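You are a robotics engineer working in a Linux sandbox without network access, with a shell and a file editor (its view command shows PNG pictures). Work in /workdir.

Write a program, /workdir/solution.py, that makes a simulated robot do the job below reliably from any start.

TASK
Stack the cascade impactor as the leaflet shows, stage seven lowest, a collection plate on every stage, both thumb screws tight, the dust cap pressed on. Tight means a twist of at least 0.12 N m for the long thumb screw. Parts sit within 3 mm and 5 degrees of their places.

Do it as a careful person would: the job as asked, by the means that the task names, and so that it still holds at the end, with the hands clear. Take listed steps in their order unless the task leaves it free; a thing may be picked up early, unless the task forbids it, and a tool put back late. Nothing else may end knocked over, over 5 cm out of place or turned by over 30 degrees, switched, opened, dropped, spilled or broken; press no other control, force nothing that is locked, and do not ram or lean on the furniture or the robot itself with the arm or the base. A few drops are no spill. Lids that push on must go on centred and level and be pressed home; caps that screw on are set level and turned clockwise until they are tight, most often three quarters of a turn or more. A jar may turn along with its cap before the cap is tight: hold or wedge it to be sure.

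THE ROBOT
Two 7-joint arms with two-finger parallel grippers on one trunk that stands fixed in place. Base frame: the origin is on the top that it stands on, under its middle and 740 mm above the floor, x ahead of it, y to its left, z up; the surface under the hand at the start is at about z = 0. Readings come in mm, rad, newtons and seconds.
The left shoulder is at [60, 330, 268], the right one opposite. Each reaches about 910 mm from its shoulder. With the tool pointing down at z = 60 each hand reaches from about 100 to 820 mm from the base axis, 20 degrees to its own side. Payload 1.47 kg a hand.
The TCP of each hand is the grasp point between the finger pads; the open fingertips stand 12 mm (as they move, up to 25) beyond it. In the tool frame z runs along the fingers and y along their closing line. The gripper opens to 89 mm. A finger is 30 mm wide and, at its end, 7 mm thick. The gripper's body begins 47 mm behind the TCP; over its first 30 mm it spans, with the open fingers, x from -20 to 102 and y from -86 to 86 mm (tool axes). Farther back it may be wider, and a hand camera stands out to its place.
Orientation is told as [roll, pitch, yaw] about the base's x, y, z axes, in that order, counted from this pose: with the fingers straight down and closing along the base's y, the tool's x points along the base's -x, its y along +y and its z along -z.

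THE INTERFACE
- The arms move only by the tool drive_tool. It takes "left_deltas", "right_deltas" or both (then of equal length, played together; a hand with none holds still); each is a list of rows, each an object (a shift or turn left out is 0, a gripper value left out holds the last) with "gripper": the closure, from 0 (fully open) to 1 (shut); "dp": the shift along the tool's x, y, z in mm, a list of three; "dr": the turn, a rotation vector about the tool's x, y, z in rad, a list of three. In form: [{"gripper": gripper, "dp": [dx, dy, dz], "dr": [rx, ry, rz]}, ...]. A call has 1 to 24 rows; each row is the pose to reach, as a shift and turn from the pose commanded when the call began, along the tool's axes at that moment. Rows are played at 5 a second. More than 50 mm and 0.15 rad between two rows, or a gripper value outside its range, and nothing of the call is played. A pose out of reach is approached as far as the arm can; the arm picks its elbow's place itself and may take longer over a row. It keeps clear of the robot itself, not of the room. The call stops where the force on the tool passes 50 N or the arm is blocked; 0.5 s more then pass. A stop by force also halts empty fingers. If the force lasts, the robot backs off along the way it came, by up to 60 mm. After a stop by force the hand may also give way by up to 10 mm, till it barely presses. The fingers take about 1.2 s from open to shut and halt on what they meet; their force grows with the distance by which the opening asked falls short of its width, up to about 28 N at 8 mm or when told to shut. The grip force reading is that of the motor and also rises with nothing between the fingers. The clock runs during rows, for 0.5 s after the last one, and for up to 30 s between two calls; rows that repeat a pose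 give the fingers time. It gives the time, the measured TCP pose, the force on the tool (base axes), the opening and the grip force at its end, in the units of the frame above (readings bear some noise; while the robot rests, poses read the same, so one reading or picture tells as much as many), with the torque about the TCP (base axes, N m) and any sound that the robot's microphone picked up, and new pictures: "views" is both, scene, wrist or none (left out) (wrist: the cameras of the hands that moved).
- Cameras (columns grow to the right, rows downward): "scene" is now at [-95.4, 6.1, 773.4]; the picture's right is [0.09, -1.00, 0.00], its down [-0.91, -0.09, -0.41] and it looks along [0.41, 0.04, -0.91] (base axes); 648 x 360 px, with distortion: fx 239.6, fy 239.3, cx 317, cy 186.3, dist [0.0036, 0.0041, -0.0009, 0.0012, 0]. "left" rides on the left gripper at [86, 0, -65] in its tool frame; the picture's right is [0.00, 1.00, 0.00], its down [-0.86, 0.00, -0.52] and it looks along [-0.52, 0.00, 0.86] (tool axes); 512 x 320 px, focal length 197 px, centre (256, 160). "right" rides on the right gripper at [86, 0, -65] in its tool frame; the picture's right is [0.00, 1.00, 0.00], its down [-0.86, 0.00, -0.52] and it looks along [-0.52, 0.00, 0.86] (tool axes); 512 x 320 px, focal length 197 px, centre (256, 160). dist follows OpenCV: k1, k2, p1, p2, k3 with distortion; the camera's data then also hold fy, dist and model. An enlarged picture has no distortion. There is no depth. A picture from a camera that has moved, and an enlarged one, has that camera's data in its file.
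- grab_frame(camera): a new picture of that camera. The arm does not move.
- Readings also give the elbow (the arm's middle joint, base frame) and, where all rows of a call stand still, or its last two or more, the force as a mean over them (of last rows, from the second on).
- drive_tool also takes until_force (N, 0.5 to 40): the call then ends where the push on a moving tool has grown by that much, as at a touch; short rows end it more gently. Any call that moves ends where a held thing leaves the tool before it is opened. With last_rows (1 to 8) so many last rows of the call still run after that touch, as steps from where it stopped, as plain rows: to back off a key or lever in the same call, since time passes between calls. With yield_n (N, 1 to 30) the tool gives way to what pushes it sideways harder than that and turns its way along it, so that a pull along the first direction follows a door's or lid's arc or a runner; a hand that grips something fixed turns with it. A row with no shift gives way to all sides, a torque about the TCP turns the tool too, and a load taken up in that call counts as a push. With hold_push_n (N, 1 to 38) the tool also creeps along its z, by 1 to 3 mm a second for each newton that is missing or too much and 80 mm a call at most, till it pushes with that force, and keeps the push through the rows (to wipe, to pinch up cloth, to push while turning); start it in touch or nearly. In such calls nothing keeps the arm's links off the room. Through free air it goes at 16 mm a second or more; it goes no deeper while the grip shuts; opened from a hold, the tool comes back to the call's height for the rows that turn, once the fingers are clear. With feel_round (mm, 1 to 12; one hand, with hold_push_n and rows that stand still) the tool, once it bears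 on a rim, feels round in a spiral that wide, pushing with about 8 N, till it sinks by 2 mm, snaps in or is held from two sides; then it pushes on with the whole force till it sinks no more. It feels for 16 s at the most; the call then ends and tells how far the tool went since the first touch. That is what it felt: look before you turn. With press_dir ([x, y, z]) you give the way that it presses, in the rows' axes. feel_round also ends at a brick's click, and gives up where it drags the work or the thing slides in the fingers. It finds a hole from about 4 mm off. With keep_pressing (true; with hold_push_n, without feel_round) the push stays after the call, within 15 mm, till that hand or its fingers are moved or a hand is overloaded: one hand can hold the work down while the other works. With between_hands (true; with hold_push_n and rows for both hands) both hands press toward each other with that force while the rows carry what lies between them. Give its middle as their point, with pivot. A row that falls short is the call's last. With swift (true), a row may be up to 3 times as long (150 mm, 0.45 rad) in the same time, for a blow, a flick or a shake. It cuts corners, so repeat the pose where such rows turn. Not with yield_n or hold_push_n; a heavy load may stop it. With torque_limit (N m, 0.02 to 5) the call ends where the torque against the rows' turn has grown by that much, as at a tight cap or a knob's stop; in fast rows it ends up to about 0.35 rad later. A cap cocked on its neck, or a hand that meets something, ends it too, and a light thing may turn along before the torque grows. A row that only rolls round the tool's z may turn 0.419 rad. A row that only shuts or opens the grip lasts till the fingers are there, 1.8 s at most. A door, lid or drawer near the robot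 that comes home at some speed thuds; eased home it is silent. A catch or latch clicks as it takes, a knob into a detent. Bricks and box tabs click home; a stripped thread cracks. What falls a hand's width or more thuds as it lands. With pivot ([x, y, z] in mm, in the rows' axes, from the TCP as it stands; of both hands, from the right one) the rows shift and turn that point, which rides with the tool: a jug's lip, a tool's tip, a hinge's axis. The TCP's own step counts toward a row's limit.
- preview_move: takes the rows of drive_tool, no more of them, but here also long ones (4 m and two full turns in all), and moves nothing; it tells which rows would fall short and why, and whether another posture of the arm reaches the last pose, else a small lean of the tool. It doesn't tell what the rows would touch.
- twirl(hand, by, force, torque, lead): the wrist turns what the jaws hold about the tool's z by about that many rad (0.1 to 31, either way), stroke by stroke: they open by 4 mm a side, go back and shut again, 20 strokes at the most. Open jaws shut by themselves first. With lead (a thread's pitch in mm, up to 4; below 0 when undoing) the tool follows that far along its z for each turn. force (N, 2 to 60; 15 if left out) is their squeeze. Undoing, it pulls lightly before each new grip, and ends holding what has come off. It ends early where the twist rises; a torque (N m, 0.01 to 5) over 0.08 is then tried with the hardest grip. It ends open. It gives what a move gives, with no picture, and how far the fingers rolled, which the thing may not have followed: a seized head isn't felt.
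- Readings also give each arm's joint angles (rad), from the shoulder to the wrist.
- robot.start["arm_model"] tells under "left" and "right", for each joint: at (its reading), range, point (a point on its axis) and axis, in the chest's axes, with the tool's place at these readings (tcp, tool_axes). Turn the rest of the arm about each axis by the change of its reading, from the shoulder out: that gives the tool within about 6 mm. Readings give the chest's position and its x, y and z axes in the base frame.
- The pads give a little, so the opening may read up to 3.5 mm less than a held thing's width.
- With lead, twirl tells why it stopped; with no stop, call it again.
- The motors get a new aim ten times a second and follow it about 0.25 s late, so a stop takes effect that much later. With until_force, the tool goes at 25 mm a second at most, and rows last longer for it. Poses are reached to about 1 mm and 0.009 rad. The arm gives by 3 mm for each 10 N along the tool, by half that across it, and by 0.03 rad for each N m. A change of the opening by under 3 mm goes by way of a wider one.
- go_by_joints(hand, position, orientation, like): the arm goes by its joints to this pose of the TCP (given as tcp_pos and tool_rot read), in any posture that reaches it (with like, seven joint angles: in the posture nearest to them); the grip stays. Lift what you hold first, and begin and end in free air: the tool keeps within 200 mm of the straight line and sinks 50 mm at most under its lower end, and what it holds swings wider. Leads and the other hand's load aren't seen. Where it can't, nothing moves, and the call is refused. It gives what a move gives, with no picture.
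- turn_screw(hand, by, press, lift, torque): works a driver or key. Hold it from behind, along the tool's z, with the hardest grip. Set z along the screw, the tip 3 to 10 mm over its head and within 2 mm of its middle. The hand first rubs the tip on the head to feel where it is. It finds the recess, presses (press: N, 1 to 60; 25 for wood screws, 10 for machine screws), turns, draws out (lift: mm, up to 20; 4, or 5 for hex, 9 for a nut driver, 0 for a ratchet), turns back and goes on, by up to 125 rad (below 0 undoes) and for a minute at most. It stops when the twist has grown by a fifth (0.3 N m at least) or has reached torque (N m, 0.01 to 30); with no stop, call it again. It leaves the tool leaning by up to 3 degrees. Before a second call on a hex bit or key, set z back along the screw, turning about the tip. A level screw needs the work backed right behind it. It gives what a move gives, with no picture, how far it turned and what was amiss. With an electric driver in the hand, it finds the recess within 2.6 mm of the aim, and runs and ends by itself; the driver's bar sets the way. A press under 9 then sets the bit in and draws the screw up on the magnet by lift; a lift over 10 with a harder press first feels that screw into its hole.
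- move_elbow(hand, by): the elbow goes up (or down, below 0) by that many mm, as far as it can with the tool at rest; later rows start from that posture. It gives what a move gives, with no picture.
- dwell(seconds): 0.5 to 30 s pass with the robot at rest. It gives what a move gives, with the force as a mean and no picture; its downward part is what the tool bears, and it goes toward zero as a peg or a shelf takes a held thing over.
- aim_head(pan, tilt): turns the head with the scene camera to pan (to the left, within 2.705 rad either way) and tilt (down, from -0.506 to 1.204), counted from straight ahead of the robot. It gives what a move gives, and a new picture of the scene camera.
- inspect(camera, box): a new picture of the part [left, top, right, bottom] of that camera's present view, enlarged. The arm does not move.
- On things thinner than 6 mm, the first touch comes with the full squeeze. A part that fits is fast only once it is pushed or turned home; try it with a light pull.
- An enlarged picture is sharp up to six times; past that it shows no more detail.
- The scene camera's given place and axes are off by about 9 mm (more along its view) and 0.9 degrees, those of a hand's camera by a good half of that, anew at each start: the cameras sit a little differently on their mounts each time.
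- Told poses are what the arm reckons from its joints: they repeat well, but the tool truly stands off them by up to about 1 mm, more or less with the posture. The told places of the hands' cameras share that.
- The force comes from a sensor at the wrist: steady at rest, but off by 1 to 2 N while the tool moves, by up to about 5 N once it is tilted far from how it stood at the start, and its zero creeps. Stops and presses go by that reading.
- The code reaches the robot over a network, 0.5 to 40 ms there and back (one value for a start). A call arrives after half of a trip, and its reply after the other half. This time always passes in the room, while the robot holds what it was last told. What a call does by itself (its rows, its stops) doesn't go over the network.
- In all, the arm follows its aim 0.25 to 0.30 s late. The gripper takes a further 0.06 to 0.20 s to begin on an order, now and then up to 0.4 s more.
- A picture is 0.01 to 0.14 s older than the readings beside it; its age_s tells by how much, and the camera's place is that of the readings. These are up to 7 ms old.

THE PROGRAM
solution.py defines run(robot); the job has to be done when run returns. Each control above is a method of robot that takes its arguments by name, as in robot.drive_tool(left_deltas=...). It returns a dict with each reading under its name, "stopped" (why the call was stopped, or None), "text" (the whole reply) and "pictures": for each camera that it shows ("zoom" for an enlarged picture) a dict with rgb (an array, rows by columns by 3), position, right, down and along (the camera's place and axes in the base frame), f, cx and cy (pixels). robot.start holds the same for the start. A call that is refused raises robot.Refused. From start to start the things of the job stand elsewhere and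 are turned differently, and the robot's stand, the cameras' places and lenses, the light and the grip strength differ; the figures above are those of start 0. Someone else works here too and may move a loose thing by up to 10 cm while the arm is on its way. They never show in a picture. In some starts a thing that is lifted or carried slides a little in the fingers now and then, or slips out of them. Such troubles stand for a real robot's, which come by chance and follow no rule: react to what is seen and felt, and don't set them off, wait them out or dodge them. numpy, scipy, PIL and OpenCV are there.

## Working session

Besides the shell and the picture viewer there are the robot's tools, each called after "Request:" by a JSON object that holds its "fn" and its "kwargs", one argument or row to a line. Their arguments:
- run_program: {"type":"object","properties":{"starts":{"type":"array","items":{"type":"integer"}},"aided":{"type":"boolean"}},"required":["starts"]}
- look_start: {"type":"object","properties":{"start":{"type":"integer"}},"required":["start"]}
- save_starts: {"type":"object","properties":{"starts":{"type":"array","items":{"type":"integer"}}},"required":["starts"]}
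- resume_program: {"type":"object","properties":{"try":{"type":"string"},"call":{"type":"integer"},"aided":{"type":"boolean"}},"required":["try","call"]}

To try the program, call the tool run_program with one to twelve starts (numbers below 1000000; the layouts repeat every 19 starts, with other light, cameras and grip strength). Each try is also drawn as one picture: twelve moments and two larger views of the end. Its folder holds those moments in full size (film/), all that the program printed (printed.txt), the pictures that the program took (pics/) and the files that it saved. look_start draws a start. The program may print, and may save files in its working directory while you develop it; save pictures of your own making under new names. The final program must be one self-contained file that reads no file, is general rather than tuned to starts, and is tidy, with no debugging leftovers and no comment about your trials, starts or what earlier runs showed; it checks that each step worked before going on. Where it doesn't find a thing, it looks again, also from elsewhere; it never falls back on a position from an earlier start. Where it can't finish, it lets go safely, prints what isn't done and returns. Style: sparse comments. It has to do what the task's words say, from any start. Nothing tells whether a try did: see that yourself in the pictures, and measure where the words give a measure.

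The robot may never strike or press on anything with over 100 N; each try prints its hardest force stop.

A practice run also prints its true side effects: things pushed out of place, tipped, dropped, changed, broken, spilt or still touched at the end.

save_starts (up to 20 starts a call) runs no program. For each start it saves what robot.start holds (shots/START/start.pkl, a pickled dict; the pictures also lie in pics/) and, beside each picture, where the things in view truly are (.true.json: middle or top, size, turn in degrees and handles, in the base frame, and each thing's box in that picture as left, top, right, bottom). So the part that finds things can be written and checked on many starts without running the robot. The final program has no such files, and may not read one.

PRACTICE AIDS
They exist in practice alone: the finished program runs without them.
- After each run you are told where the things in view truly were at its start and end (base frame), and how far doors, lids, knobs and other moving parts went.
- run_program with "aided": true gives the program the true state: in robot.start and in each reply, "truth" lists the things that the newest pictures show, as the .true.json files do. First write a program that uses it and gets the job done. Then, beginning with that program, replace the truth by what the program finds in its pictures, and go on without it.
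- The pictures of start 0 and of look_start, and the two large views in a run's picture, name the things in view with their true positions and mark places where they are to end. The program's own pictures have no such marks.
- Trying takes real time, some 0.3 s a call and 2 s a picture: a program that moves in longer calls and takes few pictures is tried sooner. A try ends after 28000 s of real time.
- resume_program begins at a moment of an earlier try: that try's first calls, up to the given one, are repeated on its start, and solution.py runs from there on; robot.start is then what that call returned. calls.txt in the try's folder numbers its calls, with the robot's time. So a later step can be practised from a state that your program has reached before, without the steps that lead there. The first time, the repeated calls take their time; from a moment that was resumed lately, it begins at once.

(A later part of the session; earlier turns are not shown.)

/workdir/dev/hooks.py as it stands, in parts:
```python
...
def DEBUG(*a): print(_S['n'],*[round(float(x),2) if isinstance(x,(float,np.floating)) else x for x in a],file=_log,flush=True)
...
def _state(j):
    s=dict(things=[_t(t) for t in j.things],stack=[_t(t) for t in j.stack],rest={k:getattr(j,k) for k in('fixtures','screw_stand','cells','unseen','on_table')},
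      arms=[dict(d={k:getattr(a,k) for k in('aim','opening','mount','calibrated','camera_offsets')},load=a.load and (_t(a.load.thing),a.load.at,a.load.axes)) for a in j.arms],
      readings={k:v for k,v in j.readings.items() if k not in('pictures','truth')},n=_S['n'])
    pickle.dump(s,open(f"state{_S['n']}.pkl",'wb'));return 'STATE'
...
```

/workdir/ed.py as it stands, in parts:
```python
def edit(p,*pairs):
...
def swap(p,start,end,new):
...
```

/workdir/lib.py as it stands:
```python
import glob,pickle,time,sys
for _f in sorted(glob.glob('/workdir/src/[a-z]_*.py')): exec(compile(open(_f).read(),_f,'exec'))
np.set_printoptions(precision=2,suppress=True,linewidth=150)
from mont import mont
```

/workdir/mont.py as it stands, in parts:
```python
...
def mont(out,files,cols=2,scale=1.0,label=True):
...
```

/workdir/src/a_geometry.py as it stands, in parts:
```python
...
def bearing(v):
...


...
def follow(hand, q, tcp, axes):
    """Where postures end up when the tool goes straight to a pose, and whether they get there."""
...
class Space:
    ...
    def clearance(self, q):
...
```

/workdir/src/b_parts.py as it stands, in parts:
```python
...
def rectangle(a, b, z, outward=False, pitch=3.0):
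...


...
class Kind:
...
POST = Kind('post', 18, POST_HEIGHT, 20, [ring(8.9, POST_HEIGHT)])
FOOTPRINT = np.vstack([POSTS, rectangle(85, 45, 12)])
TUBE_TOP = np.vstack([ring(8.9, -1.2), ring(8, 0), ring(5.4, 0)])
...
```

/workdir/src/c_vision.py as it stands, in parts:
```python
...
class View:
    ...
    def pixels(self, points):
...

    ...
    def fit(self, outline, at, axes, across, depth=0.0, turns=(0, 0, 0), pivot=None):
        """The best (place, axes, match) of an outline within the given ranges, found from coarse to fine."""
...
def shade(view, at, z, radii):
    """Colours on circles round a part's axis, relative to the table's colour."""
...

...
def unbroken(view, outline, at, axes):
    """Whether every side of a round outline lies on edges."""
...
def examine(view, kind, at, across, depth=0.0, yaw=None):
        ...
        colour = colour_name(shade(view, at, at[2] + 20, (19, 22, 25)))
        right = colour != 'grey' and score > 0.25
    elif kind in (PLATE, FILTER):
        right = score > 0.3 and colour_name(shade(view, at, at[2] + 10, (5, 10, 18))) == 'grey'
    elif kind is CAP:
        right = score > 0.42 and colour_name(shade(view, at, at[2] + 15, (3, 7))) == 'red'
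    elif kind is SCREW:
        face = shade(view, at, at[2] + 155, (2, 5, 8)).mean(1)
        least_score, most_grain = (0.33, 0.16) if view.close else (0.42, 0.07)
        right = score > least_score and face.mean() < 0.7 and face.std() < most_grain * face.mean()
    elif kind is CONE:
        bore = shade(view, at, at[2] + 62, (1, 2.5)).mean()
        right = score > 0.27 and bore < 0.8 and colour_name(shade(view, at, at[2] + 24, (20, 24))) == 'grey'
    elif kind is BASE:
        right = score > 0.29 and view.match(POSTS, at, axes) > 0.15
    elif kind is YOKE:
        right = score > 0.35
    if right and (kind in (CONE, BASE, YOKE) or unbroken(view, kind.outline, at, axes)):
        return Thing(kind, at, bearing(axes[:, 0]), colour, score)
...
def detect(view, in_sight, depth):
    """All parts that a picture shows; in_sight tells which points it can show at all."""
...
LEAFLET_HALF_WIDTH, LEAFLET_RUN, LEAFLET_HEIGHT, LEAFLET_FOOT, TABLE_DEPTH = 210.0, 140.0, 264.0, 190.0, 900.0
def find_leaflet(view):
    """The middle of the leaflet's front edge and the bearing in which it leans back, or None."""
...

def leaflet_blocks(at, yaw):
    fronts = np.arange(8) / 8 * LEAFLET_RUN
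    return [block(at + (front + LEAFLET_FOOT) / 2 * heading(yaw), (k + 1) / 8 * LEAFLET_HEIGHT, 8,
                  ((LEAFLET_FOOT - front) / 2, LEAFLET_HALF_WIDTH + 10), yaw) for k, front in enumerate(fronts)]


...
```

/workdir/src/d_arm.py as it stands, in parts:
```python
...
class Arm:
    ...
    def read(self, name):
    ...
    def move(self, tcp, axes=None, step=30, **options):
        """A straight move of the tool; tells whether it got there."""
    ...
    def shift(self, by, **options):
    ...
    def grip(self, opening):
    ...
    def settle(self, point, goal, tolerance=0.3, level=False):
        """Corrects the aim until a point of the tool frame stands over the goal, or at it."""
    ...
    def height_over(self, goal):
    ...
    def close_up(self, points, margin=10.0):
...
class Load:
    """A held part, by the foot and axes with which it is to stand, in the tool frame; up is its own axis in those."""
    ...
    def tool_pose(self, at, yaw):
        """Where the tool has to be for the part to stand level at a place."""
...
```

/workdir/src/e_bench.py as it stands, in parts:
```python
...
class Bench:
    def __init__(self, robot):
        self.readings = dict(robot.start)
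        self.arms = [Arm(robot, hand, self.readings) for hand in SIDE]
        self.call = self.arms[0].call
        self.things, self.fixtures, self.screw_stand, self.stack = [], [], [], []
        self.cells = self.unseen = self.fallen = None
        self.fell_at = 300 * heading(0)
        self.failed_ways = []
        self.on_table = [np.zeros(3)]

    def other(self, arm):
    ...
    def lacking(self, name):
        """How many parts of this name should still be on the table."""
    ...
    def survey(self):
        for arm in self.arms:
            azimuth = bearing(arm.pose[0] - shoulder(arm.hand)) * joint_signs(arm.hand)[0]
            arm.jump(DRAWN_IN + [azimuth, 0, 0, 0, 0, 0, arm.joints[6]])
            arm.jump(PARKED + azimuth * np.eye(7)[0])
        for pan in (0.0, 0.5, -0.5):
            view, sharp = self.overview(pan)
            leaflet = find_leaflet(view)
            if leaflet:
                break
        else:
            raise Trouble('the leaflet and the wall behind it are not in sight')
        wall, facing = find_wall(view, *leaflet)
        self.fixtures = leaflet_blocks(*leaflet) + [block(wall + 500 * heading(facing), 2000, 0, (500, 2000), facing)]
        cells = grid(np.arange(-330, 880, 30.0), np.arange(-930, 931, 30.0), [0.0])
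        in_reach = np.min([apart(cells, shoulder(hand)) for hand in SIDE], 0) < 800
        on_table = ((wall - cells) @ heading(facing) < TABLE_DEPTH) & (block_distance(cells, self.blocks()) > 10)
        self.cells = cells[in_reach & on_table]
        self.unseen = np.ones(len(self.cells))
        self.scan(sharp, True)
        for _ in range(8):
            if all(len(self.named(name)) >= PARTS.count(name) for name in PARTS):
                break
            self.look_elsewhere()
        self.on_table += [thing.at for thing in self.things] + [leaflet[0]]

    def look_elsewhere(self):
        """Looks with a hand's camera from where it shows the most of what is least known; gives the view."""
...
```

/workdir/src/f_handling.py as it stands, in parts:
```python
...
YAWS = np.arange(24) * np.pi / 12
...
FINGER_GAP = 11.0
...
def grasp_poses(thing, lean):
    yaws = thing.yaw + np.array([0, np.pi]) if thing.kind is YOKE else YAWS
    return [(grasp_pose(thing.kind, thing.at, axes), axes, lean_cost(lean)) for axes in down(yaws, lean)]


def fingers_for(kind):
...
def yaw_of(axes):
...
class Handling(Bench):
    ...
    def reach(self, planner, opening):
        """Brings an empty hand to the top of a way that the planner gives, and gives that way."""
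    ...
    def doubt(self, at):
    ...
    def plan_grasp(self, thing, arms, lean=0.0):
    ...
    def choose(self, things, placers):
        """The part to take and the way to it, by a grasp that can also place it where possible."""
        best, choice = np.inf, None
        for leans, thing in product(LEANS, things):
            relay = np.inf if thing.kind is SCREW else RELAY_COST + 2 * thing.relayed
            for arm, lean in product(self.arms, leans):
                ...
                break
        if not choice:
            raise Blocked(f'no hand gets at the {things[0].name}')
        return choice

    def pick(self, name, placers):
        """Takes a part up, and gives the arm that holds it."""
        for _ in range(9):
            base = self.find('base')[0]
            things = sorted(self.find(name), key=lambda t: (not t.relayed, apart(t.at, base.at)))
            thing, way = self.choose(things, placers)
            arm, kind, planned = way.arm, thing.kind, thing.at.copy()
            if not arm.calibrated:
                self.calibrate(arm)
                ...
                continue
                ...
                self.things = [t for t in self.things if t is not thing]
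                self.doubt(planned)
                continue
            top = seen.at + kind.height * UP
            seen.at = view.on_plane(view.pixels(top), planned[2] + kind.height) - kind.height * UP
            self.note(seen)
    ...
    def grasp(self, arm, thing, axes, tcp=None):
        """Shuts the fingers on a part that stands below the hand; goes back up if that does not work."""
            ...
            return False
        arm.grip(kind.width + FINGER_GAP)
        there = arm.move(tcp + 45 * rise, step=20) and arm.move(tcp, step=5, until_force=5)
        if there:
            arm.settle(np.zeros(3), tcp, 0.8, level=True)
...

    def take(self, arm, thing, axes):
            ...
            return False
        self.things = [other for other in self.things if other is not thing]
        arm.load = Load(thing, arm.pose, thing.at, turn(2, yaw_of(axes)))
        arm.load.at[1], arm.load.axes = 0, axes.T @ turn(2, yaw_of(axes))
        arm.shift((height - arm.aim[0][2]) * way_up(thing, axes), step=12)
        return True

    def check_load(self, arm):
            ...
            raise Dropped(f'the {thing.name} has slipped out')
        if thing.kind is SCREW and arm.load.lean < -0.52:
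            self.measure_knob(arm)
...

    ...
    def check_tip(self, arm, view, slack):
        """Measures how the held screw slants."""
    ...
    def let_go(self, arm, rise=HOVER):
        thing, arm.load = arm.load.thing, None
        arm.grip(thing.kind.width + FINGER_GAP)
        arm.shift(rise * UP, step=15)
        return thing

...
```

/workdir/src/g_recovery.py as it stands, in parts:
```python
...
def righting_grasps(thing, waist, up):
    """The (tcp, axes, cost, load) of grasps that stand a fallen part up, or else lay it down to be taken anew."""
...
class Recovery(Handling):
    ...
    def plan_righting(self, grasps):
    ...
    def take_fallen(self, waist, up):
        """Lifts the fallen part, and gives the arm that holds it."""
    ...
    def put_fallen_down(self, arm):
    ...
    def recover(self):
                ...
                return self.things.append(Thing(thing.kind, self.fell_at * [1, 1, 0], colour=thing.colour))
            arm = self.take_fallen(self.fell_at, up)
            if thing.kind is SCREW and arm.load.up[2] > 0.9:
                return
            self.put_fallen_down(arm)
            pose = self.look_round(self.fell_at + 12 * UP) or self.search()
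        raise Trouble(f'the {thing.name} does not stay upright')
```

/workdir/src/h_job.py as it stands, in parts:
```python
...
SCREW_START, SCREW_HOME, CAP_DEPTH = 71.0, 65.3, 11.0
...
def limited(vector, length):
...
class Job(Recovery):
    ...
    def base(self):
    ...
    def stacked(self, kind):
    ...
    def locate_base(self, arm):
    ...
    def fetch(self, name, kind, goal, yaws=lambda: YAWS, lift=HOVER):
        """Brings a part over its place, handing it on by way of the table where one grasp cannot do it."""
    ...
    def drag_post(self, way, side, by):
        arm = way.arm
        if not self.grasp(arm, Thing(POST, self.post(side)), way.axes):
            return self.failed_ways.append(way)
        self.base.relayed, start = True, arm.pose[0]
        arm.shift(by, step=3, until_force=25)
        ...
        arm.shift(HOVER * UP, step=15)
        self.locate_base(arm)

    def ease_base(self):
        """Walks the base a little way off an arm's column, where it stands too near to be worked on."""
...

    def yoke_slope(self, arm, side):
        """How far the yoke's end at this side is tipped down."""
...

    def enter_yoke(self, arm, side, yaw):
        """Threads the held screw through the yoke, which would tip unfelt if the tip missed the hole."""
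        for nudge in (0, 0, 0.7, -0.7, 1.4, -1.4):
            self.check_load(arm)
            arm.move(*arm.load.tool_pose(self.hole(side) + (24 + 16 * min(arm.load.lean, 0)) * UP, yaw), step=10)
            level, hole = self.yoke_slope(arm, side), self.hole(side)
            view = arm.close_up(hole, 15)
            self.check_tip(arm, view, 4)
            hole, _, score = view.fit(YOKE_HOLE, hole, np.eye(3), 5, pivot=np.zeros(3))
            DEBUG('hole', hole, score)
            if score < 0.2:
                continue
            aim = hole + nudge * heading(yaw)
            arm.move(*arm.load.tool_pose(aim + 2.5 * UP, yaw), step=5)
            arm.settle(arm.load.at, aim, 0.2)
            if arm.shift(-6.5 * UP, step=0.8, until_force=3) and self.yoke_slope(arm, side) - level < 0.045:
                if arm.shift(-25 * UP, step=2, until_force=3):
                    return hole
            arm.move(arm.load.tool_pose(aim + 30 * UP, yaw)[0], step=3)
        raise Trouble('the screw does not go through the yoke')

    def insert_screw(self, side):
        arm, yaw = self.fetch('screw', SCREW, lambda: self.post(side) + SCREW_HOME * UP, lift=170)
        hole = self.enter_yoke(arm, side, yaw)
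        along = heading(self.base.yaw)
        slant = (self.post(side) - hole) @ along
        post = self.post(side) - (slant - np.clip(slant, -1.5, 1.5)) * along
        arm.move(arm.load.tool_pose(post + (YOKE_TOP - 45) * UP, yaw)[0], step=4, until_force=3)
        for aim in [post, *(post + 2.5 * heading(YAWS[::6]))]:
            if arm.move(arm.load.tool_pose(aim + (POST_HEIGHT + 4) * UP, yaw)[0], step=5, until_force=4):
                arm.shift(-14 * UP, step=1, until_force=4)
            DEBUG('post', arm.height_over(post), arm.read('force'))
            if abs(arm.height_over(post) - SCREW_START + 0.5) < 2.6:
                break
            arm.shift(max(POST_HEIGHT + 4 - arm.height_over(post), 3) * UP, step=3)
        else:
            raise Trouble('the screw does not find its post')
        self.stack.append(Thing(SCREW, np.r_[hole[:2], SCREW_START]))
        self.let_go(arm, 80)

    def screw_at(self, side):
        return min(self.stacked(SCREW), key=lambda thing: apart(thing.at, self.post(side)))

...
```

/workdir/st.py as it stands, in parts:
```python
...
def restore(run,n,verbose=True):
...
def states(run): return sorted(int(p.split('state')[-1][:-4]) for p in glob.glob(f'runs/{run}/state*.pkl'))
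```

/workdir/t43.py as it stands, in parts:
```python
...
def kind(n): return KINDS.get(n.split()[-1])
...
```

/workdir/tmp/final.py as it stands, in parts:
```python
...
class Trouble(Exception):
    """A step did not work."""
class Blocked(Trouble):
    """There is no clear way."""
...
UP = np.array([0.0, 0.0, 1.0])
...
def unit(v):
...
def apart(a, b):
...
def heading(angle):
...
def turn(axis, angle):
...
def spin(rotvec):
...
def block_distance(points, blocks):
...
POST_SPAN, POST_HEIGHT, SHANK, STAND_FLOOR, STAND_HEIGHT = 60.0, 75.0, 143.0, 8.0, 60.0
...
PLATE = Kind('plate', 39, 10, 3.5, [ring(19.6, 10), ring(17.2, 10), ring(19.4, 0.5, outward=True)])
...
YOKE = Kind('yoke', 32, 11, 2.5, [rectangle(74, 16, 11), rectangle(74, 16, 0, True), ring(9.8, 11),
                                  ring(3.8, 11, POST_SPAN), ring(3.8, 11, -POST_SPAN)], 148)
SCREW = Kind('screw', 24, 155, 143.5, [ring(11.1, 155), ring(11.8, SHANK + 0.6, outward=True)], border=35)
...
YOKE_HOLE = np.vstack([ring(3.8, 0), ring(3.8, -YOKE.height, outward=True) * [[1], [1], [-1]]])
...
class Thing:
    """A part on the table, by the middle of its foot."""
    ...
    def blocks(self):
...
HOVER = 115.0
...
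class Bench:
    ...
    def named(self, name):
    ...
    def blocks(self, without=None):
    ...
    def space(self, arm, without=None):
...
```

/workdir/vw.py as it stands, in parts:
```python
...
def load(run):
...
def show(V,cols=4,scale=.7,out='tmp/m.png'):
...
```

View /workdir/tmp/m.png

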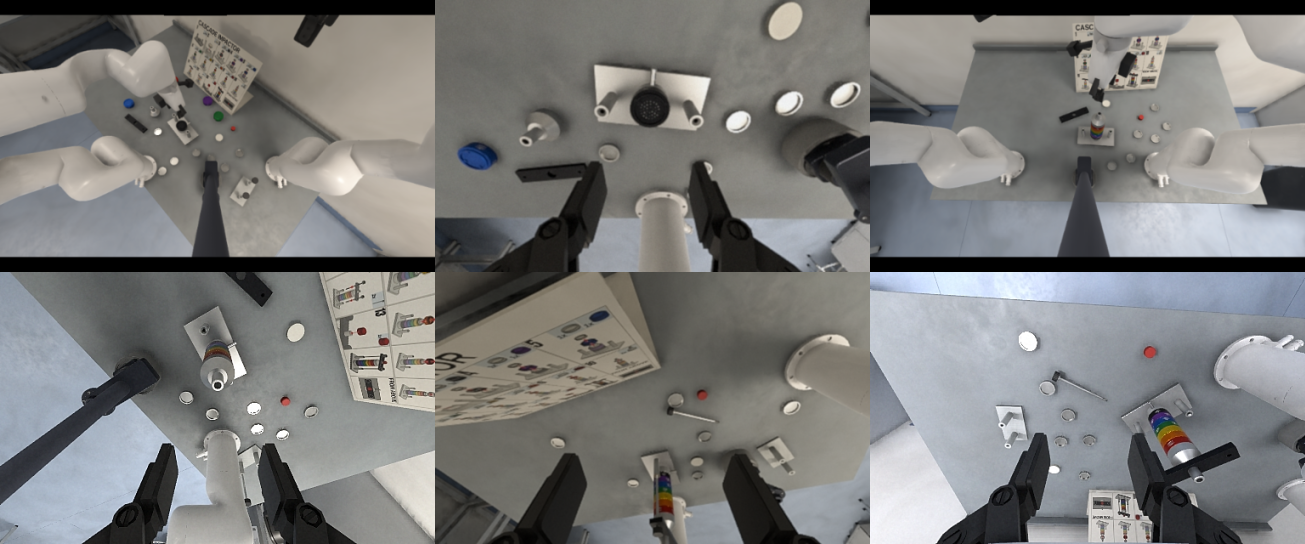

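```bash
cd /workdir && cat > t49.py <<'E'
from st import *
r='035_start209';j=restore(r,states(r)[-1],False)
t=j.named('purple stage')[0];print(t.at);t.at[:2]=451,22
print('dist to leaflet blocks',block_distance(t.at,j.fixtures[:-1]),[(u.name,int(apart(u.at,t.at))) for u in j.things if apart(u.at,t.at)<130])
for lean in (0,-.2,.25,-.4,.5,.75):
    tool=fingers_for(t.kind);g=[]
    for tcp,ax,_ in grasp_poses(t,lean):
        d=block_distance(tcp+tool[:,:3]@ax.T,j.blocks(t))-tool[:,3];g.append((round(d.min(),1),int(d.argmin())))
    w=j.plan_grasp(t,j.arms,lean);print(lean,max(g),w and w.cost)
E
python3 t49.py; grep -E 'seen|TROUBLE' runs/035_start209/debug.txt | cut -c1-150 | head -5;  grep -E 'seen|TROUBLE|DROP' runs/035_start214/debug.txt | cut -c1-150 | tail -9 | head -5
cat > t50.py <<'E'
from vw import *
for r,nm in(('209','purple stage'),('214','yoke')):
  for d in [d for d in load('035_start'+r) if d['f']<220][-9::4]:
    print(d['n'],[(t.name,t.at,round(t.yaw,2)) for t in detect(d['view'],lambda p:np.ones(len(p),bool),5) if t.name==nm or t.kind is SCREW])
E
python3 t50.py
```

```text
[388.89  60.66   0.  ]
dist to leaflet blocks 14.499962 [('green stage', 118), ('purple stage', 0)]
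0 (np.float64(-2.4), 20) None
-0.2 (np.float64(-9.1), 17) None
0.25 (np.float64(-15.9), 7) None
-0.4 (np.float64(-7.3), 17) None
0.5 (np.float64(-6.1), 6) None
0.75 (np.float64(-2.5), 6) None
51 seen black stage right [422.84 208.58   0.  ] ('black stage', array([424.38, 206.91,   0.15]), 0.43) cost 0.31 [ 0.95  0.85  0.05  1.38 -0.04  0.91
75 seen purple stage right [388.89  60.66   0.  ] ('purple stage', array([387.13,  61.2 ,   0.23]), 0.5) cost 0.33 [ 0.92  0.45 -0.05  2.08  0.04  0.6
88 TROUBLE purple stage no hand gets at the purple stage
93 TROUBLE purple stage no hand gets at the purple stage
96 TROUBLE purple stage no hand gets at the purple stage
368 seen cone right [502.52 129.35   0.  ] ('cone', array([502.63, 130.  ,   0.82]), 0.56) cost 0.37 [ 0.82  0.81 -0.02  1.45  0.02  0.88 -0.25]
391 seen yoke left [317.89  53.07   0.  ] ('yoke', array([318.52,  53.31,  -0.46]), 0.7) cost 0.32 [ 0.77  0.12  0.05  2.58 -0.01  0.43 -0.33]
398 DROPPED drive_tool left the yoke has slipped out [319.9  51.7  99.3]
398 TROUBLE yoke the yoke has slipped out
406 TROUBLE yoke no hand gets at the yoke
50 [('purple stage', array([388.89,  60.66,   0.  ]), np.float64(0.0))]
94 []
322 []
405 []
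415 []
```

```bash
cd /workdir && grep -n -A14 '^def block(' src/a_geometry.py | cut -d- -f2- ; cat > t50.py <<'E'
from vw import *
from st import *
r='035_start214';j=restore(r,states(r)[-1],False)
print([(t.name,*t.at[:2].astype(int).tolist()) for t in j.things if t.kind is not PLATE])
V=[d for d in load(r) if 398<d['n']<=406];print([(d['n'],d['tag']) for d in V])
for d in V:
    if d['f']<220:
        for t in detect(d['view'],lambda p:np.ones(len(p),bool),5):
            if t.kind is not PLATE: print(d['n'],t.name,t.at,t.yaw,t.score)
show(V,3,.8)
E
python3 t50.py
```

```text
50.0):
    """An upright obstacle: a rectangle grown by a radius."""
    return [at[0], at[1], np.cos(yaw), np.sin(yaw), half[0], half[1], radius, foot, top]


def block_distance(points, blocks):
    x, y, c, s, a, b, radius, foot, top = np.array(blocks, np.float32).T
    points = np.asarray(points, np.float32)
    dx, dy, z = points[..., :1] - x, points[..., 1:2] - y, points[..., 2:]
    u, v = np.abs(c * dx + s * dy) - a, np.abs(c * dy - s * dx) - b
    beside = np.sqrt(np.maximum(u, 0) ** 2 + np.maximum(v, 0) ** 2) + np.minimum(np.maximum(u, v), 0) - radius
    over = np.maximum(z - top, foot - z)
    inside = np.minimum(np.maximum(beside, over), 0)
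    return (np.sqrt(np.maximum(beside, 0) ** 2 + np.maximum(over, 0) ** 2) + inside).min(-1)

[('yoke', 768, 127), ('base', 199, -53), ('screw', 83, -441), ('screw', 136, -420), ('cap', 303, -277), ('yoke', 317, 53)]
[(405, 'review_stack'), (406, 'review_stack')]
405 filter [ 380.68 -109.61    0.  ] 0.0 0.6729934811592102
405 cone [ 165.94 -114.13    0.  ] 0.0 0.32519257068634033
405 cap [ 300.83 -276.6     0.  ] 0.0 0.559160053730011
```

View /workdir/tmp/m.png

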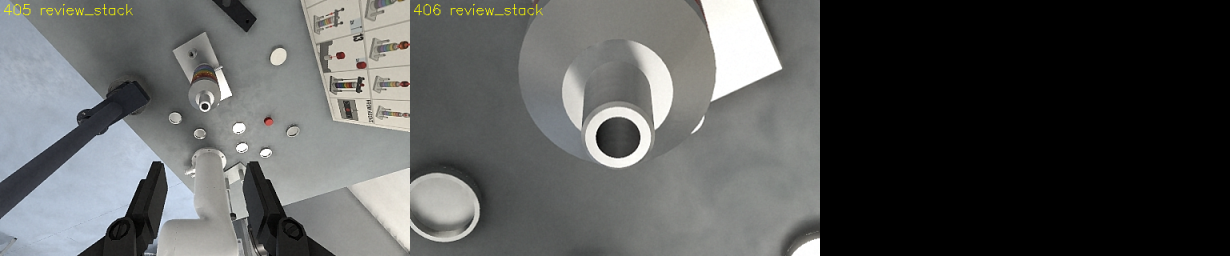

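```bash
cd /workdir && for s in 217 212; do echo "#### $s"; grep -E 'righting|tip|hole|post|TROUBLE|seen screw|grip|DROP|=====|round|FAILED' runs/035_start$s/debug.txt | cut -c1-130 | awk '/=====/{p++} p>1' | awk '/ post /{if(++n>3)next} {print}'| head -34; done; python3 - <<'E'
from st import *
for s in (217,212,210):
    r=f'035_start{s}';j=restore(r,states(r)[10],False)
    print([(t.name,*t.at[:2].astype(int).tolist(),t.rough) for t in j.things if t.kind is not PLATE])
E
```

```text
#### 217
561 ===== ['screw']
568 seen screw right [ 157.09 -132.37    8.  ] None cost 0.31 [ 1.09 -0.92  0.02  2.9   0.02  1.16  0.05]
578 seen screw right [ 157.14 -132.14    8.  ] None cost 0.31 [ 1.09 -0.92  0.02  2.9   0.02  1.16  0.05]
588 seen screw right [ 156.58 -131.89    8.  ] None cost 0.31 [ 1.09 -0.92  0.03  2.9   0.02  1.16  0.05]
598 seen screw right [ 157.25 -132.13    8.  ] None cost 0.31 [ 1.09 -0.92  0.02  2.9   0.02  1.16  0.05]
608 seen screw right [ 157.18 -131.86    8.  ] None cost 0.31 [ 1.09 -0.92  0.02  2.9   0.02  1.16  0.05]
618 seen screw right [ 157.23 -132.07    8.  ] None cost 0.31 [ 1.09 -0.92  0.02  2.9   0.02  1.16  0.05]
628 seen screw right [ 157.  -131.8    8. ] None cost 0.31 [ 1.09 -0.92  0.02  2.9   0.02  1.16  0.05]
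638 seen screw right [ 156.86 -131.82    8.  ] None cost 0.31 [ 1.09 -0.92  0.02  2.9   0.02  1.16  0.05]
648 seen screw right [ 157.03 -132.      8.  ] None cost 0.31 [ 1.09 -0.92  0.02  2.9   0.02  1.16  0.05]
661 seen screw left [ 156.83 -132.13    8.  ] ('screw', array([ 157.55, -132.52,    7.6 ]), 0.55) cost 0.42 [ 0.76  0.08  0.61  2.
667 grip True 24.1 28.2 [-0.2 -0.2  0.2] [-0.01  0.24  0.18]
672 tip [ -0.44   2.43 168.93] 0.43
675 tip [ -0.42   2.43 168.91] 0.45
675 hole [211.86 272.39 203.  ] 0.53
692 post 70.77 [-0.7  0.1  0.6]
#### 212
511 ===== ['screw']
517 seen screw right [ 164.54 -268.37    8.  ] ('screw', array([ 163.19, -267.61,    8.9 ]), 0.67) cost 1.37 [ 0.52 -0.9   0.01  2
523 grip True 23.5 27.6 [ 0.2 -0.6 -0.1] [-0.13  0.04  0.19]
530 tip [ 64.39  -2.59 157.33] 0.47
533 tip [ 64.36  -2.63 157.3 ] 0.47
533 hole [133.35  80.11 203.  ] 0.44
541 post 74.72 [ 0.4  2.7 -0.8]
544 post 74.92 [-2.3  0.2  0.5]
547 post 74.92 [ 0.1 -0.9  0.3]
554 TROUBLE screw the screw does not find its post
569 tip [ 68.95  -1.75 158.67] 0.38
572 tip [ 69.11  -1.73 158.52] 0.48
572 hole [134.86  80.27 203.  ] 0.44
578 tip [ 69.17  -1.67 157.79] 0.42
581 tip [ 69.13  -1.68 157.81] 0.45
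581 hole [135.01  80.4  203.  ] 0.43
590 tip [ 69.14  -1.64 157.88] 0.42
593 tip [ 69.13  -1.66 157.88] 0.47
593 hole [134.95  80.37 203.  ] 0.45
603 tip [ 69.19  -1.67 157.86] 0.43
606 tip [ 69.14  -1.62 157.88] 0.45
606 hole [135.18  80.21 203.  ] 0.43
622 tip [ 69.1   -1.62 157.81] 0.42
625 tip [ 69.12  -1.58 157.81] 0.46
625 hole [134.8   80.42 203.  ] 0.45
631 tip [ 69.3   -1.65 157.91] 0.4
634 tip [ 69.28  -1.55 157.91] 0.46
634 hole [134.84  79.76 203.  ] 0.43
646 TROUBLE screw the screw does not go through the yoke
656 tip [ 63.79  -0.9  160.43] 0.33
659 tip [ 63.75  -0.82 160.25] 0.46
659 hole [135.19  80.22 203.  ] 0.44
681 TROUBLE screw the screw does not find its post
684 DROPPED drive_tool right the screw has slipped out [133.2  76.8 304.6]
[('base', 210, 331, False), ('screw', 157, -132, False), ('cap', 319, 263, False)]
[('base', 165, 130, False), ('cap', 395, -329, False), ('screw', 164, -268, False)]
[('base', 196, 151, False), ('cap', 244, -147, False), ('screw', -118, -72, False)]
```

```bash
cd /workdir && grep -E 'review|yoke -?[0-9]|locate|post |knob |=====|righting' runs/035_start212/debug.txt | awk '$1>395 && $1<660' | awk '/ post /{if(++n>2)next} {print}' | cut -c1-140 | head -26; cat > t45.py <<'E'
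from vw import *
V=[d for d in load('035_start217') if d['n'] in(567,568)]+[d for d in load('035_start212') if d['n'] in(532,533) or 554<d['n']<568 ]
show(V,3,.8)
v=V[1]['view'];at=np.array([157.09,-132.37,8]);a,ax,s=v.fit(SCREW.outline,at,np.eye(3),8,4);f=shade(v,a,a[2]+155,(2,5,8)).mean(1);print(a,s,f.mean(),f.std()/f.mean(),unbroken(v,SCREW.outline,a,ax))
E
python3 t45.py
```

```text
408 locate [165.87 129.06 192.  ] [-0.38  0.08 -0.95] 0.0 0.59
408 ===== ['screw']
443 righting left 1.83 11 0.9 -0.62 [ 0.38  0.85  0.62  2.28 -0.21 -0.61 -0.54]
454 knob side [-0.69 -0.   -0.98] 0.27
457 yoke 0.0 0.0
471 yoke -0.0 0.0
475 post 71.71 [ 2.3  2.6 -1. ]
480 knob left [197.76 179.99  71.  ] (array([198.18, 181.35,  71.  ]), 0.4993947148323059) [ 0.82 -0.97  0.    2.51  0.01  1.61  0.03]
511 ===== ['screw']
532 yoke 0.0 0.09
537 yoke -0.01 0.1
541 post 74.72 [ 0.4  2.7 -0.8]
564 review [165.87 129.06 222.  ] [166.29 129.64 223.5 ] 1.01 1.01 0.68
571 yoke 0.02 0.03
575 yoke 0.0 0.1
580 yoke -0.0 0.03
587 yoke -0.0 0.11
592 yoke 0.0 0.03
600 yoke -0.0 0.1
605 yoke 0.0 0.03
619 yoke 0.01 0.11
624 yoke -0.01 0.02
628 yoke 0.0 0.09
633 yoke 0.0 0.0
645 yoke -0.0 0.1
651 review [165.87 129.06 222.  ] [166.26 129.65 223.5 ] 1.01 1.01 0.67
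[ 157.43 -132.57    7.94] 0.551731526851654 0.7766655 0.016242523 True
```

View /workdir/tmp/m.png

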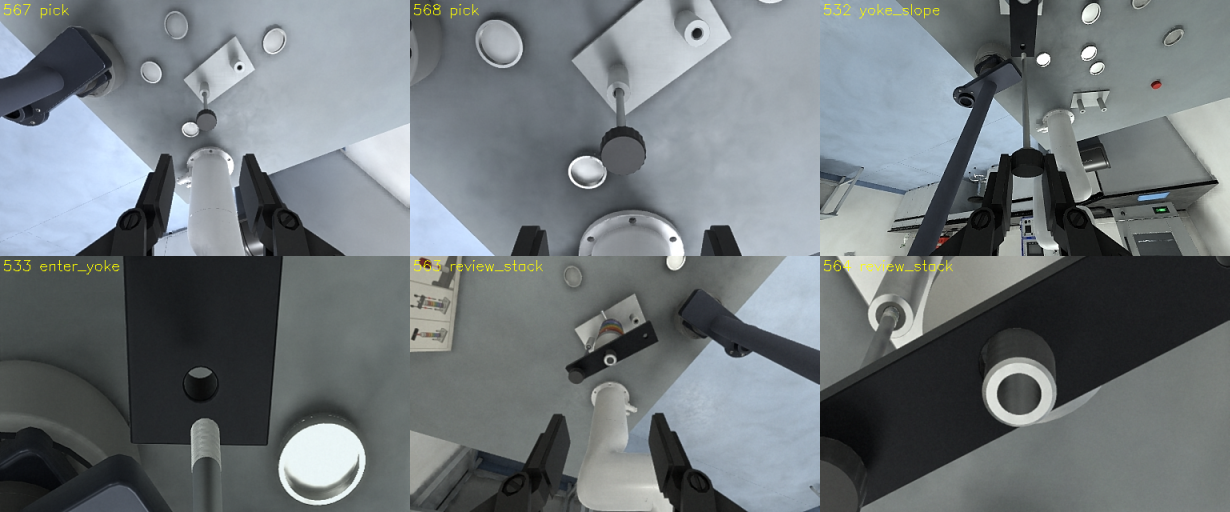

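```bash
cd /workdir && awk '$1>=533 && $1<=554' runs/035_start212/debug.txt | grep ' post ' | cut -c1-60 | tr '\n' ';'; echo; awk '$1>=660' runs/035_start212/debug.txt | grep -v -E 'route|poses|TRUE|changed by as much' | cut -c1-150 | head -50
```

```text
541 post 74.72 [ 0.4  2.7 -0.8];544 post 74.92 [-2.3  0.2  0.5];547 post 74.92 [ 0.1 -0.9  0.3];550 post 75.02 [0.3 0.2 0.5];553 post 74.93 [ 0.5  2.2 -0.7];
664 yoke -0.0 0.05
668 post 73.24 [ 0.7  3.3 -0.9]
671 post 73.44 [-1.1  3.  -0.8]
674 post 73.84 [ 0.5 -0.8 -0.2]
677 post 73.85 [ 2.7  2.1 -0.1]
680 post 73.95 [ 0.5  5.1 -1. ]
681 TROUBLE screw the screw does not find its post
684 DROPPED drive_tool right the screw has slipped out [133.2  76.8 304.6]
684 TROUBLE screw the screw has slipped out
690 review [165.87 129.06 222.  ] [157.05 121.74 221.91] 1.01 1.06 0.09
691 review [165.87 129.06 222.  ] [131.49  68.43 223.5 ] 1.01 1.08 0.67
733 round [-174.07  -15.17    8.  ] 3 [0.05] [-162.4   -28.12   20.8 ] [ 0.04  1.   -0.07] [False, False, False]
742 round [-154.73  -61.58    8.  ] 3 [0.07] [-114.08  -38.38   46.7 ] [0.85 0.02 0.52] [False, False, False]
815 TROUBLE screw the screw is nowhere to be seen
820 review [131.49  68.43 222.  ] [130.99  68.2  223.5 ] 1.08 1.08 0.62
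852 round [-60.53 136.16   8.  ] 3 [0.13] [-90.41 134.43  31.38] [ 1.   -0.02  0.08] [False, False, False]
871 round [-169.24  -17.6     8.  ] 3 [0.05] [-133.64   -1.87   12.87] [-0.96 -0.27  0.11] [False, False, False]
880 round [-153.94  -60.67    8.  ] 3 [0.07] [-119.98  -52.93   62.24] [0.97 0.   0.26] [False, False, False]
892 round [-306.05  736.55    8.  ] 3 [0.07] [-268.7   725.23   16.76] [-0.44  0.9   0.  ] [False, False, False]
954 TROUBLE screw the screw is nowhere to be seen
```

```bash
cd /workdir && sed -n '680,691p' runs/035_start212/calls.txt | tr '\n' ';'; python3 vw.py 035_start212 650 651 658 664 690 691
```

```text
680 912.6 s drive_tool;681 913.6 s drive_tool;682 915.6 s dwell;683 918.2 s drive_tool;684 918.9 s drive_tool;685 920.9 s dwell;686 922.3 s drive_tool;687 924.8 s go_by_joints;688 926.8 s go_by_joints;689 926.8 s grab_frame;690 929.6 s inspect;691 929.6 s inspect;
```

View /workdir/tmp/m.png

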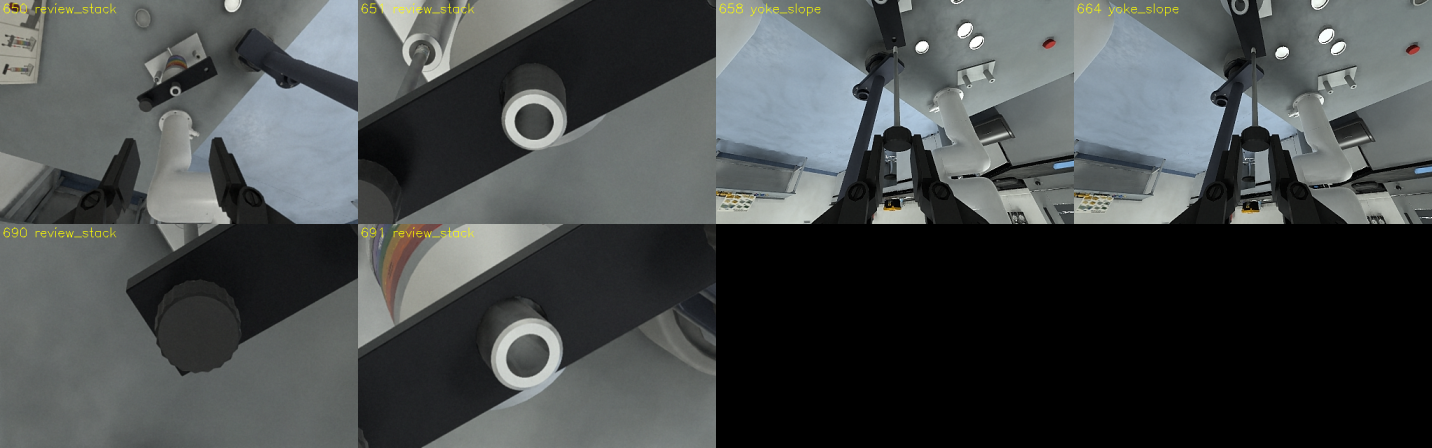

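```bash
cd /workdir && cat > t45.py <<'E'
from vw import *
v=[d for d in load('035_start212') if d['n']==689][0]['view']
u=v.pixels(np.array([131,68,150.])).astype(int);print(u,v.position)
im=v.rgb.astype(np.uint8)[max(u[1]-70,0):u[1]+70,max(u[0]-110,0):u[0]+110,::-1]
mont('tmp/m.png',[cv2.resize(im,None,fx=2.5,fy=2.5,interpolation=cv2.INTER_CUBIC),cv2.imread(sorted(glob.glob('runs/035_start212/film/*'))[-1])],2)
E
python3 t45.py
```

```text
[294  86] [207.28  51.92 435.1 ]
```

View /workdir/tmp/m.png

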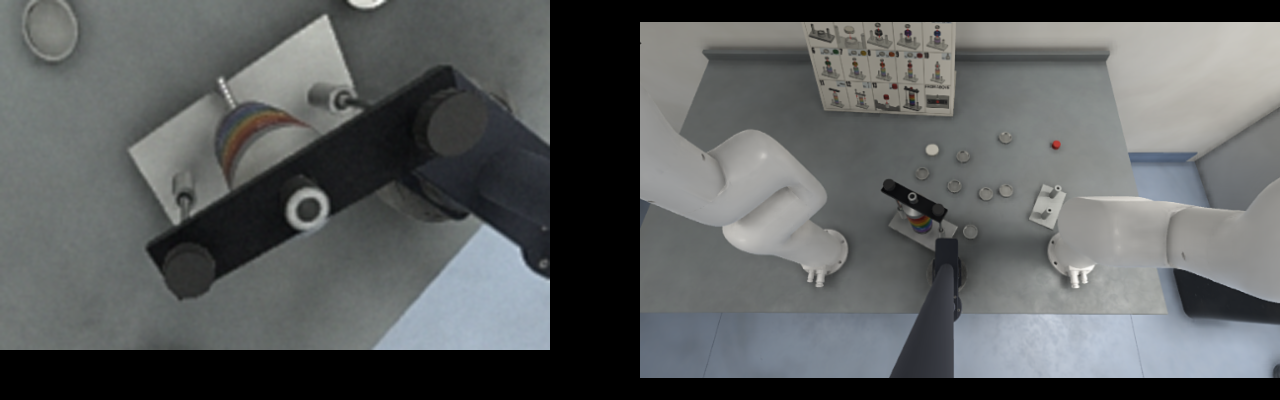

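```bash
cd /workdir && python3 - <<'E'
from ed import *
edit('src/c_vision.py',("""        least_score, most_grain = (0.33, 0.16) if view.close else (0.42, 0.07)
        right = score > least_score and face.mean() < 0.7 and face.std() < most_grain * face.mean()
""","""        least_score, lightest, most_grain = (0.33, 1.1, 0.16) if view.close else (0.42, 0.7, 0.07)
        right = score > least_score and face.mean() < lightest and face.std() < most_grain * face.mean()
"""),
("""def leaflet_blocks(at, yaw):""","""def leaflet_blocks(at, yaw, margin=8.0):"""),
("(k + 1) / 8 * LEAFLET_HEIGHT, 8,","(k + 1) / 8 * LEAFLET_HEIGHT, margin,"))
edit('src/e_bench.py',("self.cells = self.unseen = self.fallen = None","self.leaflet = self.cells = self.unseen = self.fallen = None"),
("            leaflet = find_leaflet(view)","            leaflet = self.leaflet = find_leaflet(view)"))
edit('src/f_handling.py',("""        if not choice:
            raise Blocked(f'no hand gets at the {things[0].name}')
        return choice
""","""        if not choice:
            self.reconsider(things[0])
            raise Blocked(f'no hand gets at the {things[0].name}')
        return choice

    def reconsider(self, thing):
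        \"\"\"Looks again for a part that is out of reach, and trims the margin round the leaflet if it stands in that.\"\"\"
        gap = block_distance(thing.at, leaflet_blocks(*self.leaflet, 0)) - thing.kind.width / 2
        self.fixtures[:-1] = leaflet_blocks(*self.leaflet, np.clip(gap, -8, 8))
        self.doubt(thing.at)
        self.look_elsewhere()
"""),
("""                self.doubt(planned)
                continue
""","""                self.doubt(planned)
                self.failed_ways.append(way)
                continue
"""),
("""        self.things = [other for other in self.things if other is not thing]
        arm.load = Load(thing, arm.pose, thing.at, turn(2, yaw_of(axes)))
        arm.load.at[1], arm.load.axes = 0, axes.T @ turn(2, yaw_of(axes))
""","""        arm.load = Load(thing, arm.pose, thing.at, turn(2, yaw_of(axes)))
        arm.load.at[1], arm.load.axes = 0, axes.T @ turn(2, yaw_of(axes))
        self.things = [other for other in self.things if other is not thing and self.lacking(other.name)]
"""),("arm.load.lean < -0.52","arm.load.lean < -0.3"))
s=open('src/h_job.py').read()
a=s.index('    def yoke_slope');b=s.index('    def screw_at')
s=s[:a]+'''    def enter_yoke(self, arm, side, yaw):
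        """Threads the held screw through the yoke, which would tip unfelt if the tip missed the hole."""
        def see_yoke(at, axes, slack):
            view = arm.close_up(at + YOKE.outline[:, 0] @ axes.T)
            return view.fit(YOKE.outline, at, axes, slack, 0, (0, 0.12, 0.12))[:2]

        yoke = self.stacked(YOKE)[0]
        for nudge in (0, 0, 0.7, -0.7, 1.4, -1.4):
            self.check_load(arm)
            arm.move(*arm.load.tool_pose(self.hole(side) + (24 + 16 * min(arm.load.lean, 0)) * UP, yaw), step=10)
            at, axes = see_yoke(yoke.at, turn(2, yoke.yaw), 3)
            yoke.yaw = yaw_of(axes)
            view = arm.close_up(self.hole(side) + np.outer([0, 55], UP), 12)
            self.check_tip(arm, view, 4)
            hole, _, score = view.fit(YOKE_HOLE, self.hole(side), np.eye(3), 5, pivot=np.zeros(3))
            DEBUG('hole', hole, score, hole - self.hole(side), axes[2, 0])
            if score < 0.2:
                continue
            aim = hole + nudge * heading(yaw)
            arm.move(*arm.load.tool_pose(aim + 2.5 * UP, yaw), step=5)
            arm.settle(arm.load.at, aim, 0.2)
            if arm.shift(-6.5 * UP, step=0.8, until_force=3):
                tipped = side * (axes - see_yoke(at, axes, 0.5)[1])[2, 0]
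                DEBUG('tipped', tipped * 100)
                if tipped < 0.045 and arm.shift(-25 * UP, step=2, until_force=3):
                    return aim
            arm.move(arm.load.tool_pose(aim + 30 * UP, yaw)[0], step=3)
        raise Trouble('the screw does not go through the yoke')

    def insert_screw(self, side):
        arm, yaw = self.fetch('screw', SCREW, lambda: self.post(side) + SCREW_HOME * UP, lift=170)
        hole = self.enter_yoke(arm, side, yaw)
        post = hole * [1, 1, 0] + limited((self.post(side) - hole) * [1, 1, 0], 2)
        for aim in post + np.vstack([np.zeros(3), 2.5 * heading(YAWS[::6]), 5 * heading(YAWS[1::3])]):
            tip = aim + (POST_HEIGHT + 4) * UP
            axes = spin(np.cross(UP, unit(hole - tip))) @ arm.load.tool_pose(tip, yaw)[1]
            arm.move(tip - axes @ arm.load.at, axes, step=4, until_force=4)
            if arm.height_over(tip) < 3:
                arm.shift(-14 * UP, step=1, until_force=4)
            DEBUG('post', arm.height_over(post), arm.read('force'), (self.post(side) - hole)[:2])
            if abs(arm.height_over(post) - SCREW_START + 0.5) < 2.6:
                self.stack.append(Thing(SCREW, np.r_[hole[:2], SCREW_START]))
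                return self.let_go(arm, 80)
            arm.shift(max(-arm.height_over(tip), 3) * UP, step=3)
        arm.move(*arm.load.tool_pose(hole + 30 * UP, yaw), step=4)
        raise Trouble('the screw does not find its post')

'''+s[b:]
open('src/h_job.py','w').write(s)
E
cat > t51.py <<'E'
from vw import *
from st import *
from multiprocessing import Pool
def f(r):
    r=r[5:];V=[d for d in load(r) if d['tag']=='yoke_slope'];out=[]
    if not V or not states(r): return []
    for a,b in zip(V,V[1:]):
        z=[(d['tool'][0]+d['tool'][1]@d['load'][1])[2] for d in (a,b)]
        if z[0]>208 and z[1]<203:
            n=[n for n in states(r) if n<a['n']]
            if not n: continue
            y=restore(r,n[-1],False).stacked(YOKE)[0];side=np.sign((b['tool'][0]+b['tool'][1]@b['load'][1]-y.at)@heading(y.yaw))
            at,ax,_=a['view'].fit(YOKE.outline,y.at,turn(2,y.yaw),3,0,(0,.12,.12))
            out.append(int(1000*side*(ax-b['view'].fit(YOKE.outline,at,ax,.5,0,(0,.12,.12))[1])[2,0]))
    return [r[:3]+r[9:],out]
if __name__=='__main__':
    with Pool(2) as p: print(*sum(p.map(f,sorted(glob.glob('runs/035*')+glob.glob('runs/02[67]*'))),[]))
    print([(d['n'],d['hand']) for d in load('035_start212') if d['n']==689])
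E
OMP_NUM_THREADS=1 python3 t51.py
```

```text
026107 [4, 6] 026108 [-4, -6] 026109 [8, -18] 026110 [-14, 6] 026111 [7, 0] 026113 [3, -1] 026117 [-10, -14, -5] 026119 [-2, 4] 026120 [1, 4] 026122 [2, 3] 026123 [9, 0] 027133 [2, -1] 027134 [-6, -10] 027135 [-23, -10] 027137 [-3, 7] 027140 [0, 0] 027141 [1, -5] 027143 [0, -9] 027144 [0, 1] 027146 [0, 12] 027160 [0, 6] 027169 [2, 1] 035210 [-11] 035212 [0, 0, -2, -2, -14, 0, -13, 7, -8] 035217 [-8, -6] 035220 [-1] 03569 [7] 03571 [0] 03573 [0, -22]
[(689, 'left')]
```

```bash
cd /workdir && python3 - <<'E'
from ed import *
edit('src/b_parts.py',("FOOTPRINT = ","ROD = Kind('shank', 5, 12, 1.5, [rectangle(55, 2.4, 7)], 110)\nFOOTPRINT = "))
edit('src/f_handling.py',("if thing.kind is YOKE else YAWS\n    return [(grasp","if thing.kind in (YOKE, ROD) else YAWS\n    return [(grasp"),
("""        self.look_elsewhere()

    def pick(""","""        self.look_elsewhere()
        for yoke in self.named('yoke') if thing.kind is YOKE else []:
            if not self.plan_grasp(yoke, self.arms):
                yoke.at = yoke.at + self.pull_clear(yoke)

    def drag(self, way, thing, by, force):
        \"\"\"Slides a part over the table, and tells how far the hand got with it.\"\"\"
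        arm = way.arm
        start = arm.pose[0]
        arm.shift(by, step=3, until_force=force)
        by = (arm.pose[0] - start) * [1, 1, 0]
        DEBUG('dragged', thing.name, by, arm.read('force'), arm.read('moment'))
        arm.grip(thing.kind.width + FINGER_GAP)
        arm.shift(HOVER * UP, step=15)
        return by

    def pull_clear(self, thing):
        \"\"\"Drags a long part, by any stretch that a hand gets at, to where it has more room; gives the shift.\"\"\"
        kind, blocks, shifts = thing.kind, self.blocks(thing), 35 * heading(YAWS)
        along = np.outer(np.linspace(-0.8, 0.8, 9) * kind.length, heading(thing.yaw))
        poses = [pose for at, lean in product(thing.at + along[2:-2], (0.0, -0.2, 0.25, 0.5))
                 for pose in grasp_poses(Thing(kind, at, thing.yaw), lean)]
        way = self.reach(partial(self.plan, self.arms, poses, fingers_for(kind), HOVER, thing), 50)
        if not self.grasp(way.arm, thing, way.axes, way.tcp):
            self.failed_ways.append(way)
            raise Trouble(f'the {thing.name} could not be pulled clear')
        q, reached = follow(way.arm.hand, np.array([way.arm.joints] * len(shifts)), way.tcp + shifts, way.axes)
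        free = reached & (self.space(way.arm, thing).clearance(q) > 1)
        room = sum(block_distance(thing.at + along + shifts[:, None] + z * UP, blocks).min(1) for z in (0, 150))
        return self.drag(way, thing, shifts[np.argmax(room + 1000 * free)] * free.any(), 8)

    def pick("""))
edit('src/f_handling.py',("def drag(self, way, thing, by, force):","def drag(self, arm, kind, by, force):"),("""        arm = way.arm
        start = arm.pose[0]
""","""        start = arm.pose[0]
"""),("DEBUG('dragged', thing.name, by","DEBUG('dragged', kind.name, by"),("""        arm.grip(thing.kind.width + FINGER_GAP)
        arm.shift(HOVER * UP, step=15)
        return by""","""        arm.grip(kind.width + FINGER_GAP)
        arm.shift(HOVER * UP, step=15)
        return by"""),("self.drag(way, thing, shifts","self.drag(way.arm, kind, shifts"),("Slides a part over the table, and tells how far the hand got with it.","Slides the grasped part over the table, lets go, and tells how far the hand got with it."))
swap('src/h_job.py',"        self.base.relayed, start = True, arm.pose[0]","        self.locate_base(arm)\n\n    def ease_base","""        self.base.at, self.base.relayed = self.base.at + 0.7 * self.drag(arm, POST, by, 25), True
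""")
edit('src/g_recovery.py',("""            arm = self.take_fallen(self.fell_at, up)
            if thing.kind is SCREW and arm.load.up[2] > 0.9:
                return
            self.put_fallen_down(arm)
""","""            if thing.kind is SCREW and not self.plan_righting(righting_grasps(thing, self.fell_at, up)):
                self.fell_at += self.pull_clear(Thing(ROD, (self.fell_at - 85 * up) * [1, 1, 0], bearing(up)))
            else:
                arm = self.take_fallen(self.fell_at, up)
                if thing.kind is SCREW and arm.load.up[2] > 0.9:
                    return
                self.put_fallen_down(arm)
"""))
s=open('dev/hooks.py').read().replace("'unseen','on_table')","'unseen','on_table','leaflet')");open('dev/hooks.py','w').write(s)
E
grep -n -A9 'def drag_post' src/h_job.py; cat ed.py | tail -8; grep -n -A22 '^class Space' src/a_geometry.py | cut -d- -f2-;  grep -n -A3 '^def leeway' src/a_geometry.py
```

```text
89:    def drag_post(self, way, side, by):
90-        arm = way.arm
91-        if not self.grasp(arm, Thing(POST, self.post(side)), way.axes):
92-            return self.failed_ways.append(way)
93-        self.base.at, self.base.relayed = self.base.at + 0.7 * self.drag(arm, POST, by, 25), True
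94-        self.locate_base(arm)
95-
96-    def ease_base(self):
97-        """Walks the base a little way off an arm's column, where it stands too near to be worked on."""
98-        nearest = min(apart(self.post(side), shoulder(hand)) for side in (-1, 0, 1) for hand in SIDE)
    p='/workdir/'+p;s=open(p).read()
    for a,b in pairs:
        assert a in s,(p,a)
        s=s.replace(a,b)
    open(p,'w').write(s)
def swap(p,start,end,new):
    p='/workdir/'+p;s=open(p).read();a=s.index(start);b=s.index(end,a+1) if end else len(s)
    open(p,'w').write(s[:a]+new+s[b:])
284:class Space:
    """What one arm, with the spheres of its hand and load, has to keep clear of."""

    def __init__(self, hand, tool, blocks, spheres):
        self.hand, self.tool, self.blocks, self.spheres = hand, tool, blocks, spheres

    def clearance(self, q):
        centres, radii = arm_spheres(self.hand, q, self.tool)
        moving, moving_radii = centres[:, COLUMN:], radii[COLUMN:]
        inner = centres[:, :INNER_LINKS], radii[:INNER_LINKS]
        gaps = [
            (block_distance(moving, self.blocks) - moving_radii).min(1),
            (centres[:, COLUMN:ALL_LINKS + 3, 2] - radii[COLUMN:ALL_LINKS + 3]).min(1) - 8,
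            leeway(sphere_gap(moving, moving_radii, self.spheres[:, :3], self.spheres[:, 3])),
            leeway(sphere_gap(centres[:, OUTER_LINKS:], radii[OUTER_LINKS:], *inner), 20),
        ]
        return np.min(gaps, 0)

    def between(self, a, b):
        return np.linspace(a, b, int(np.abs(b - a) @ [6, 6, 4, 5, 2, 3, 1] / 0.25) + 3)

    def detours(self, ends, count):
        """Postures to go by: folded, with the tool moved off from either end, and random ones between these."""
273:def leeway(gap, berth=14.0):
274-    """What a gap to the robot's own body counts for: its controller keeps a wider berth."""
275-    return (gap - berth) / 2
276-
```

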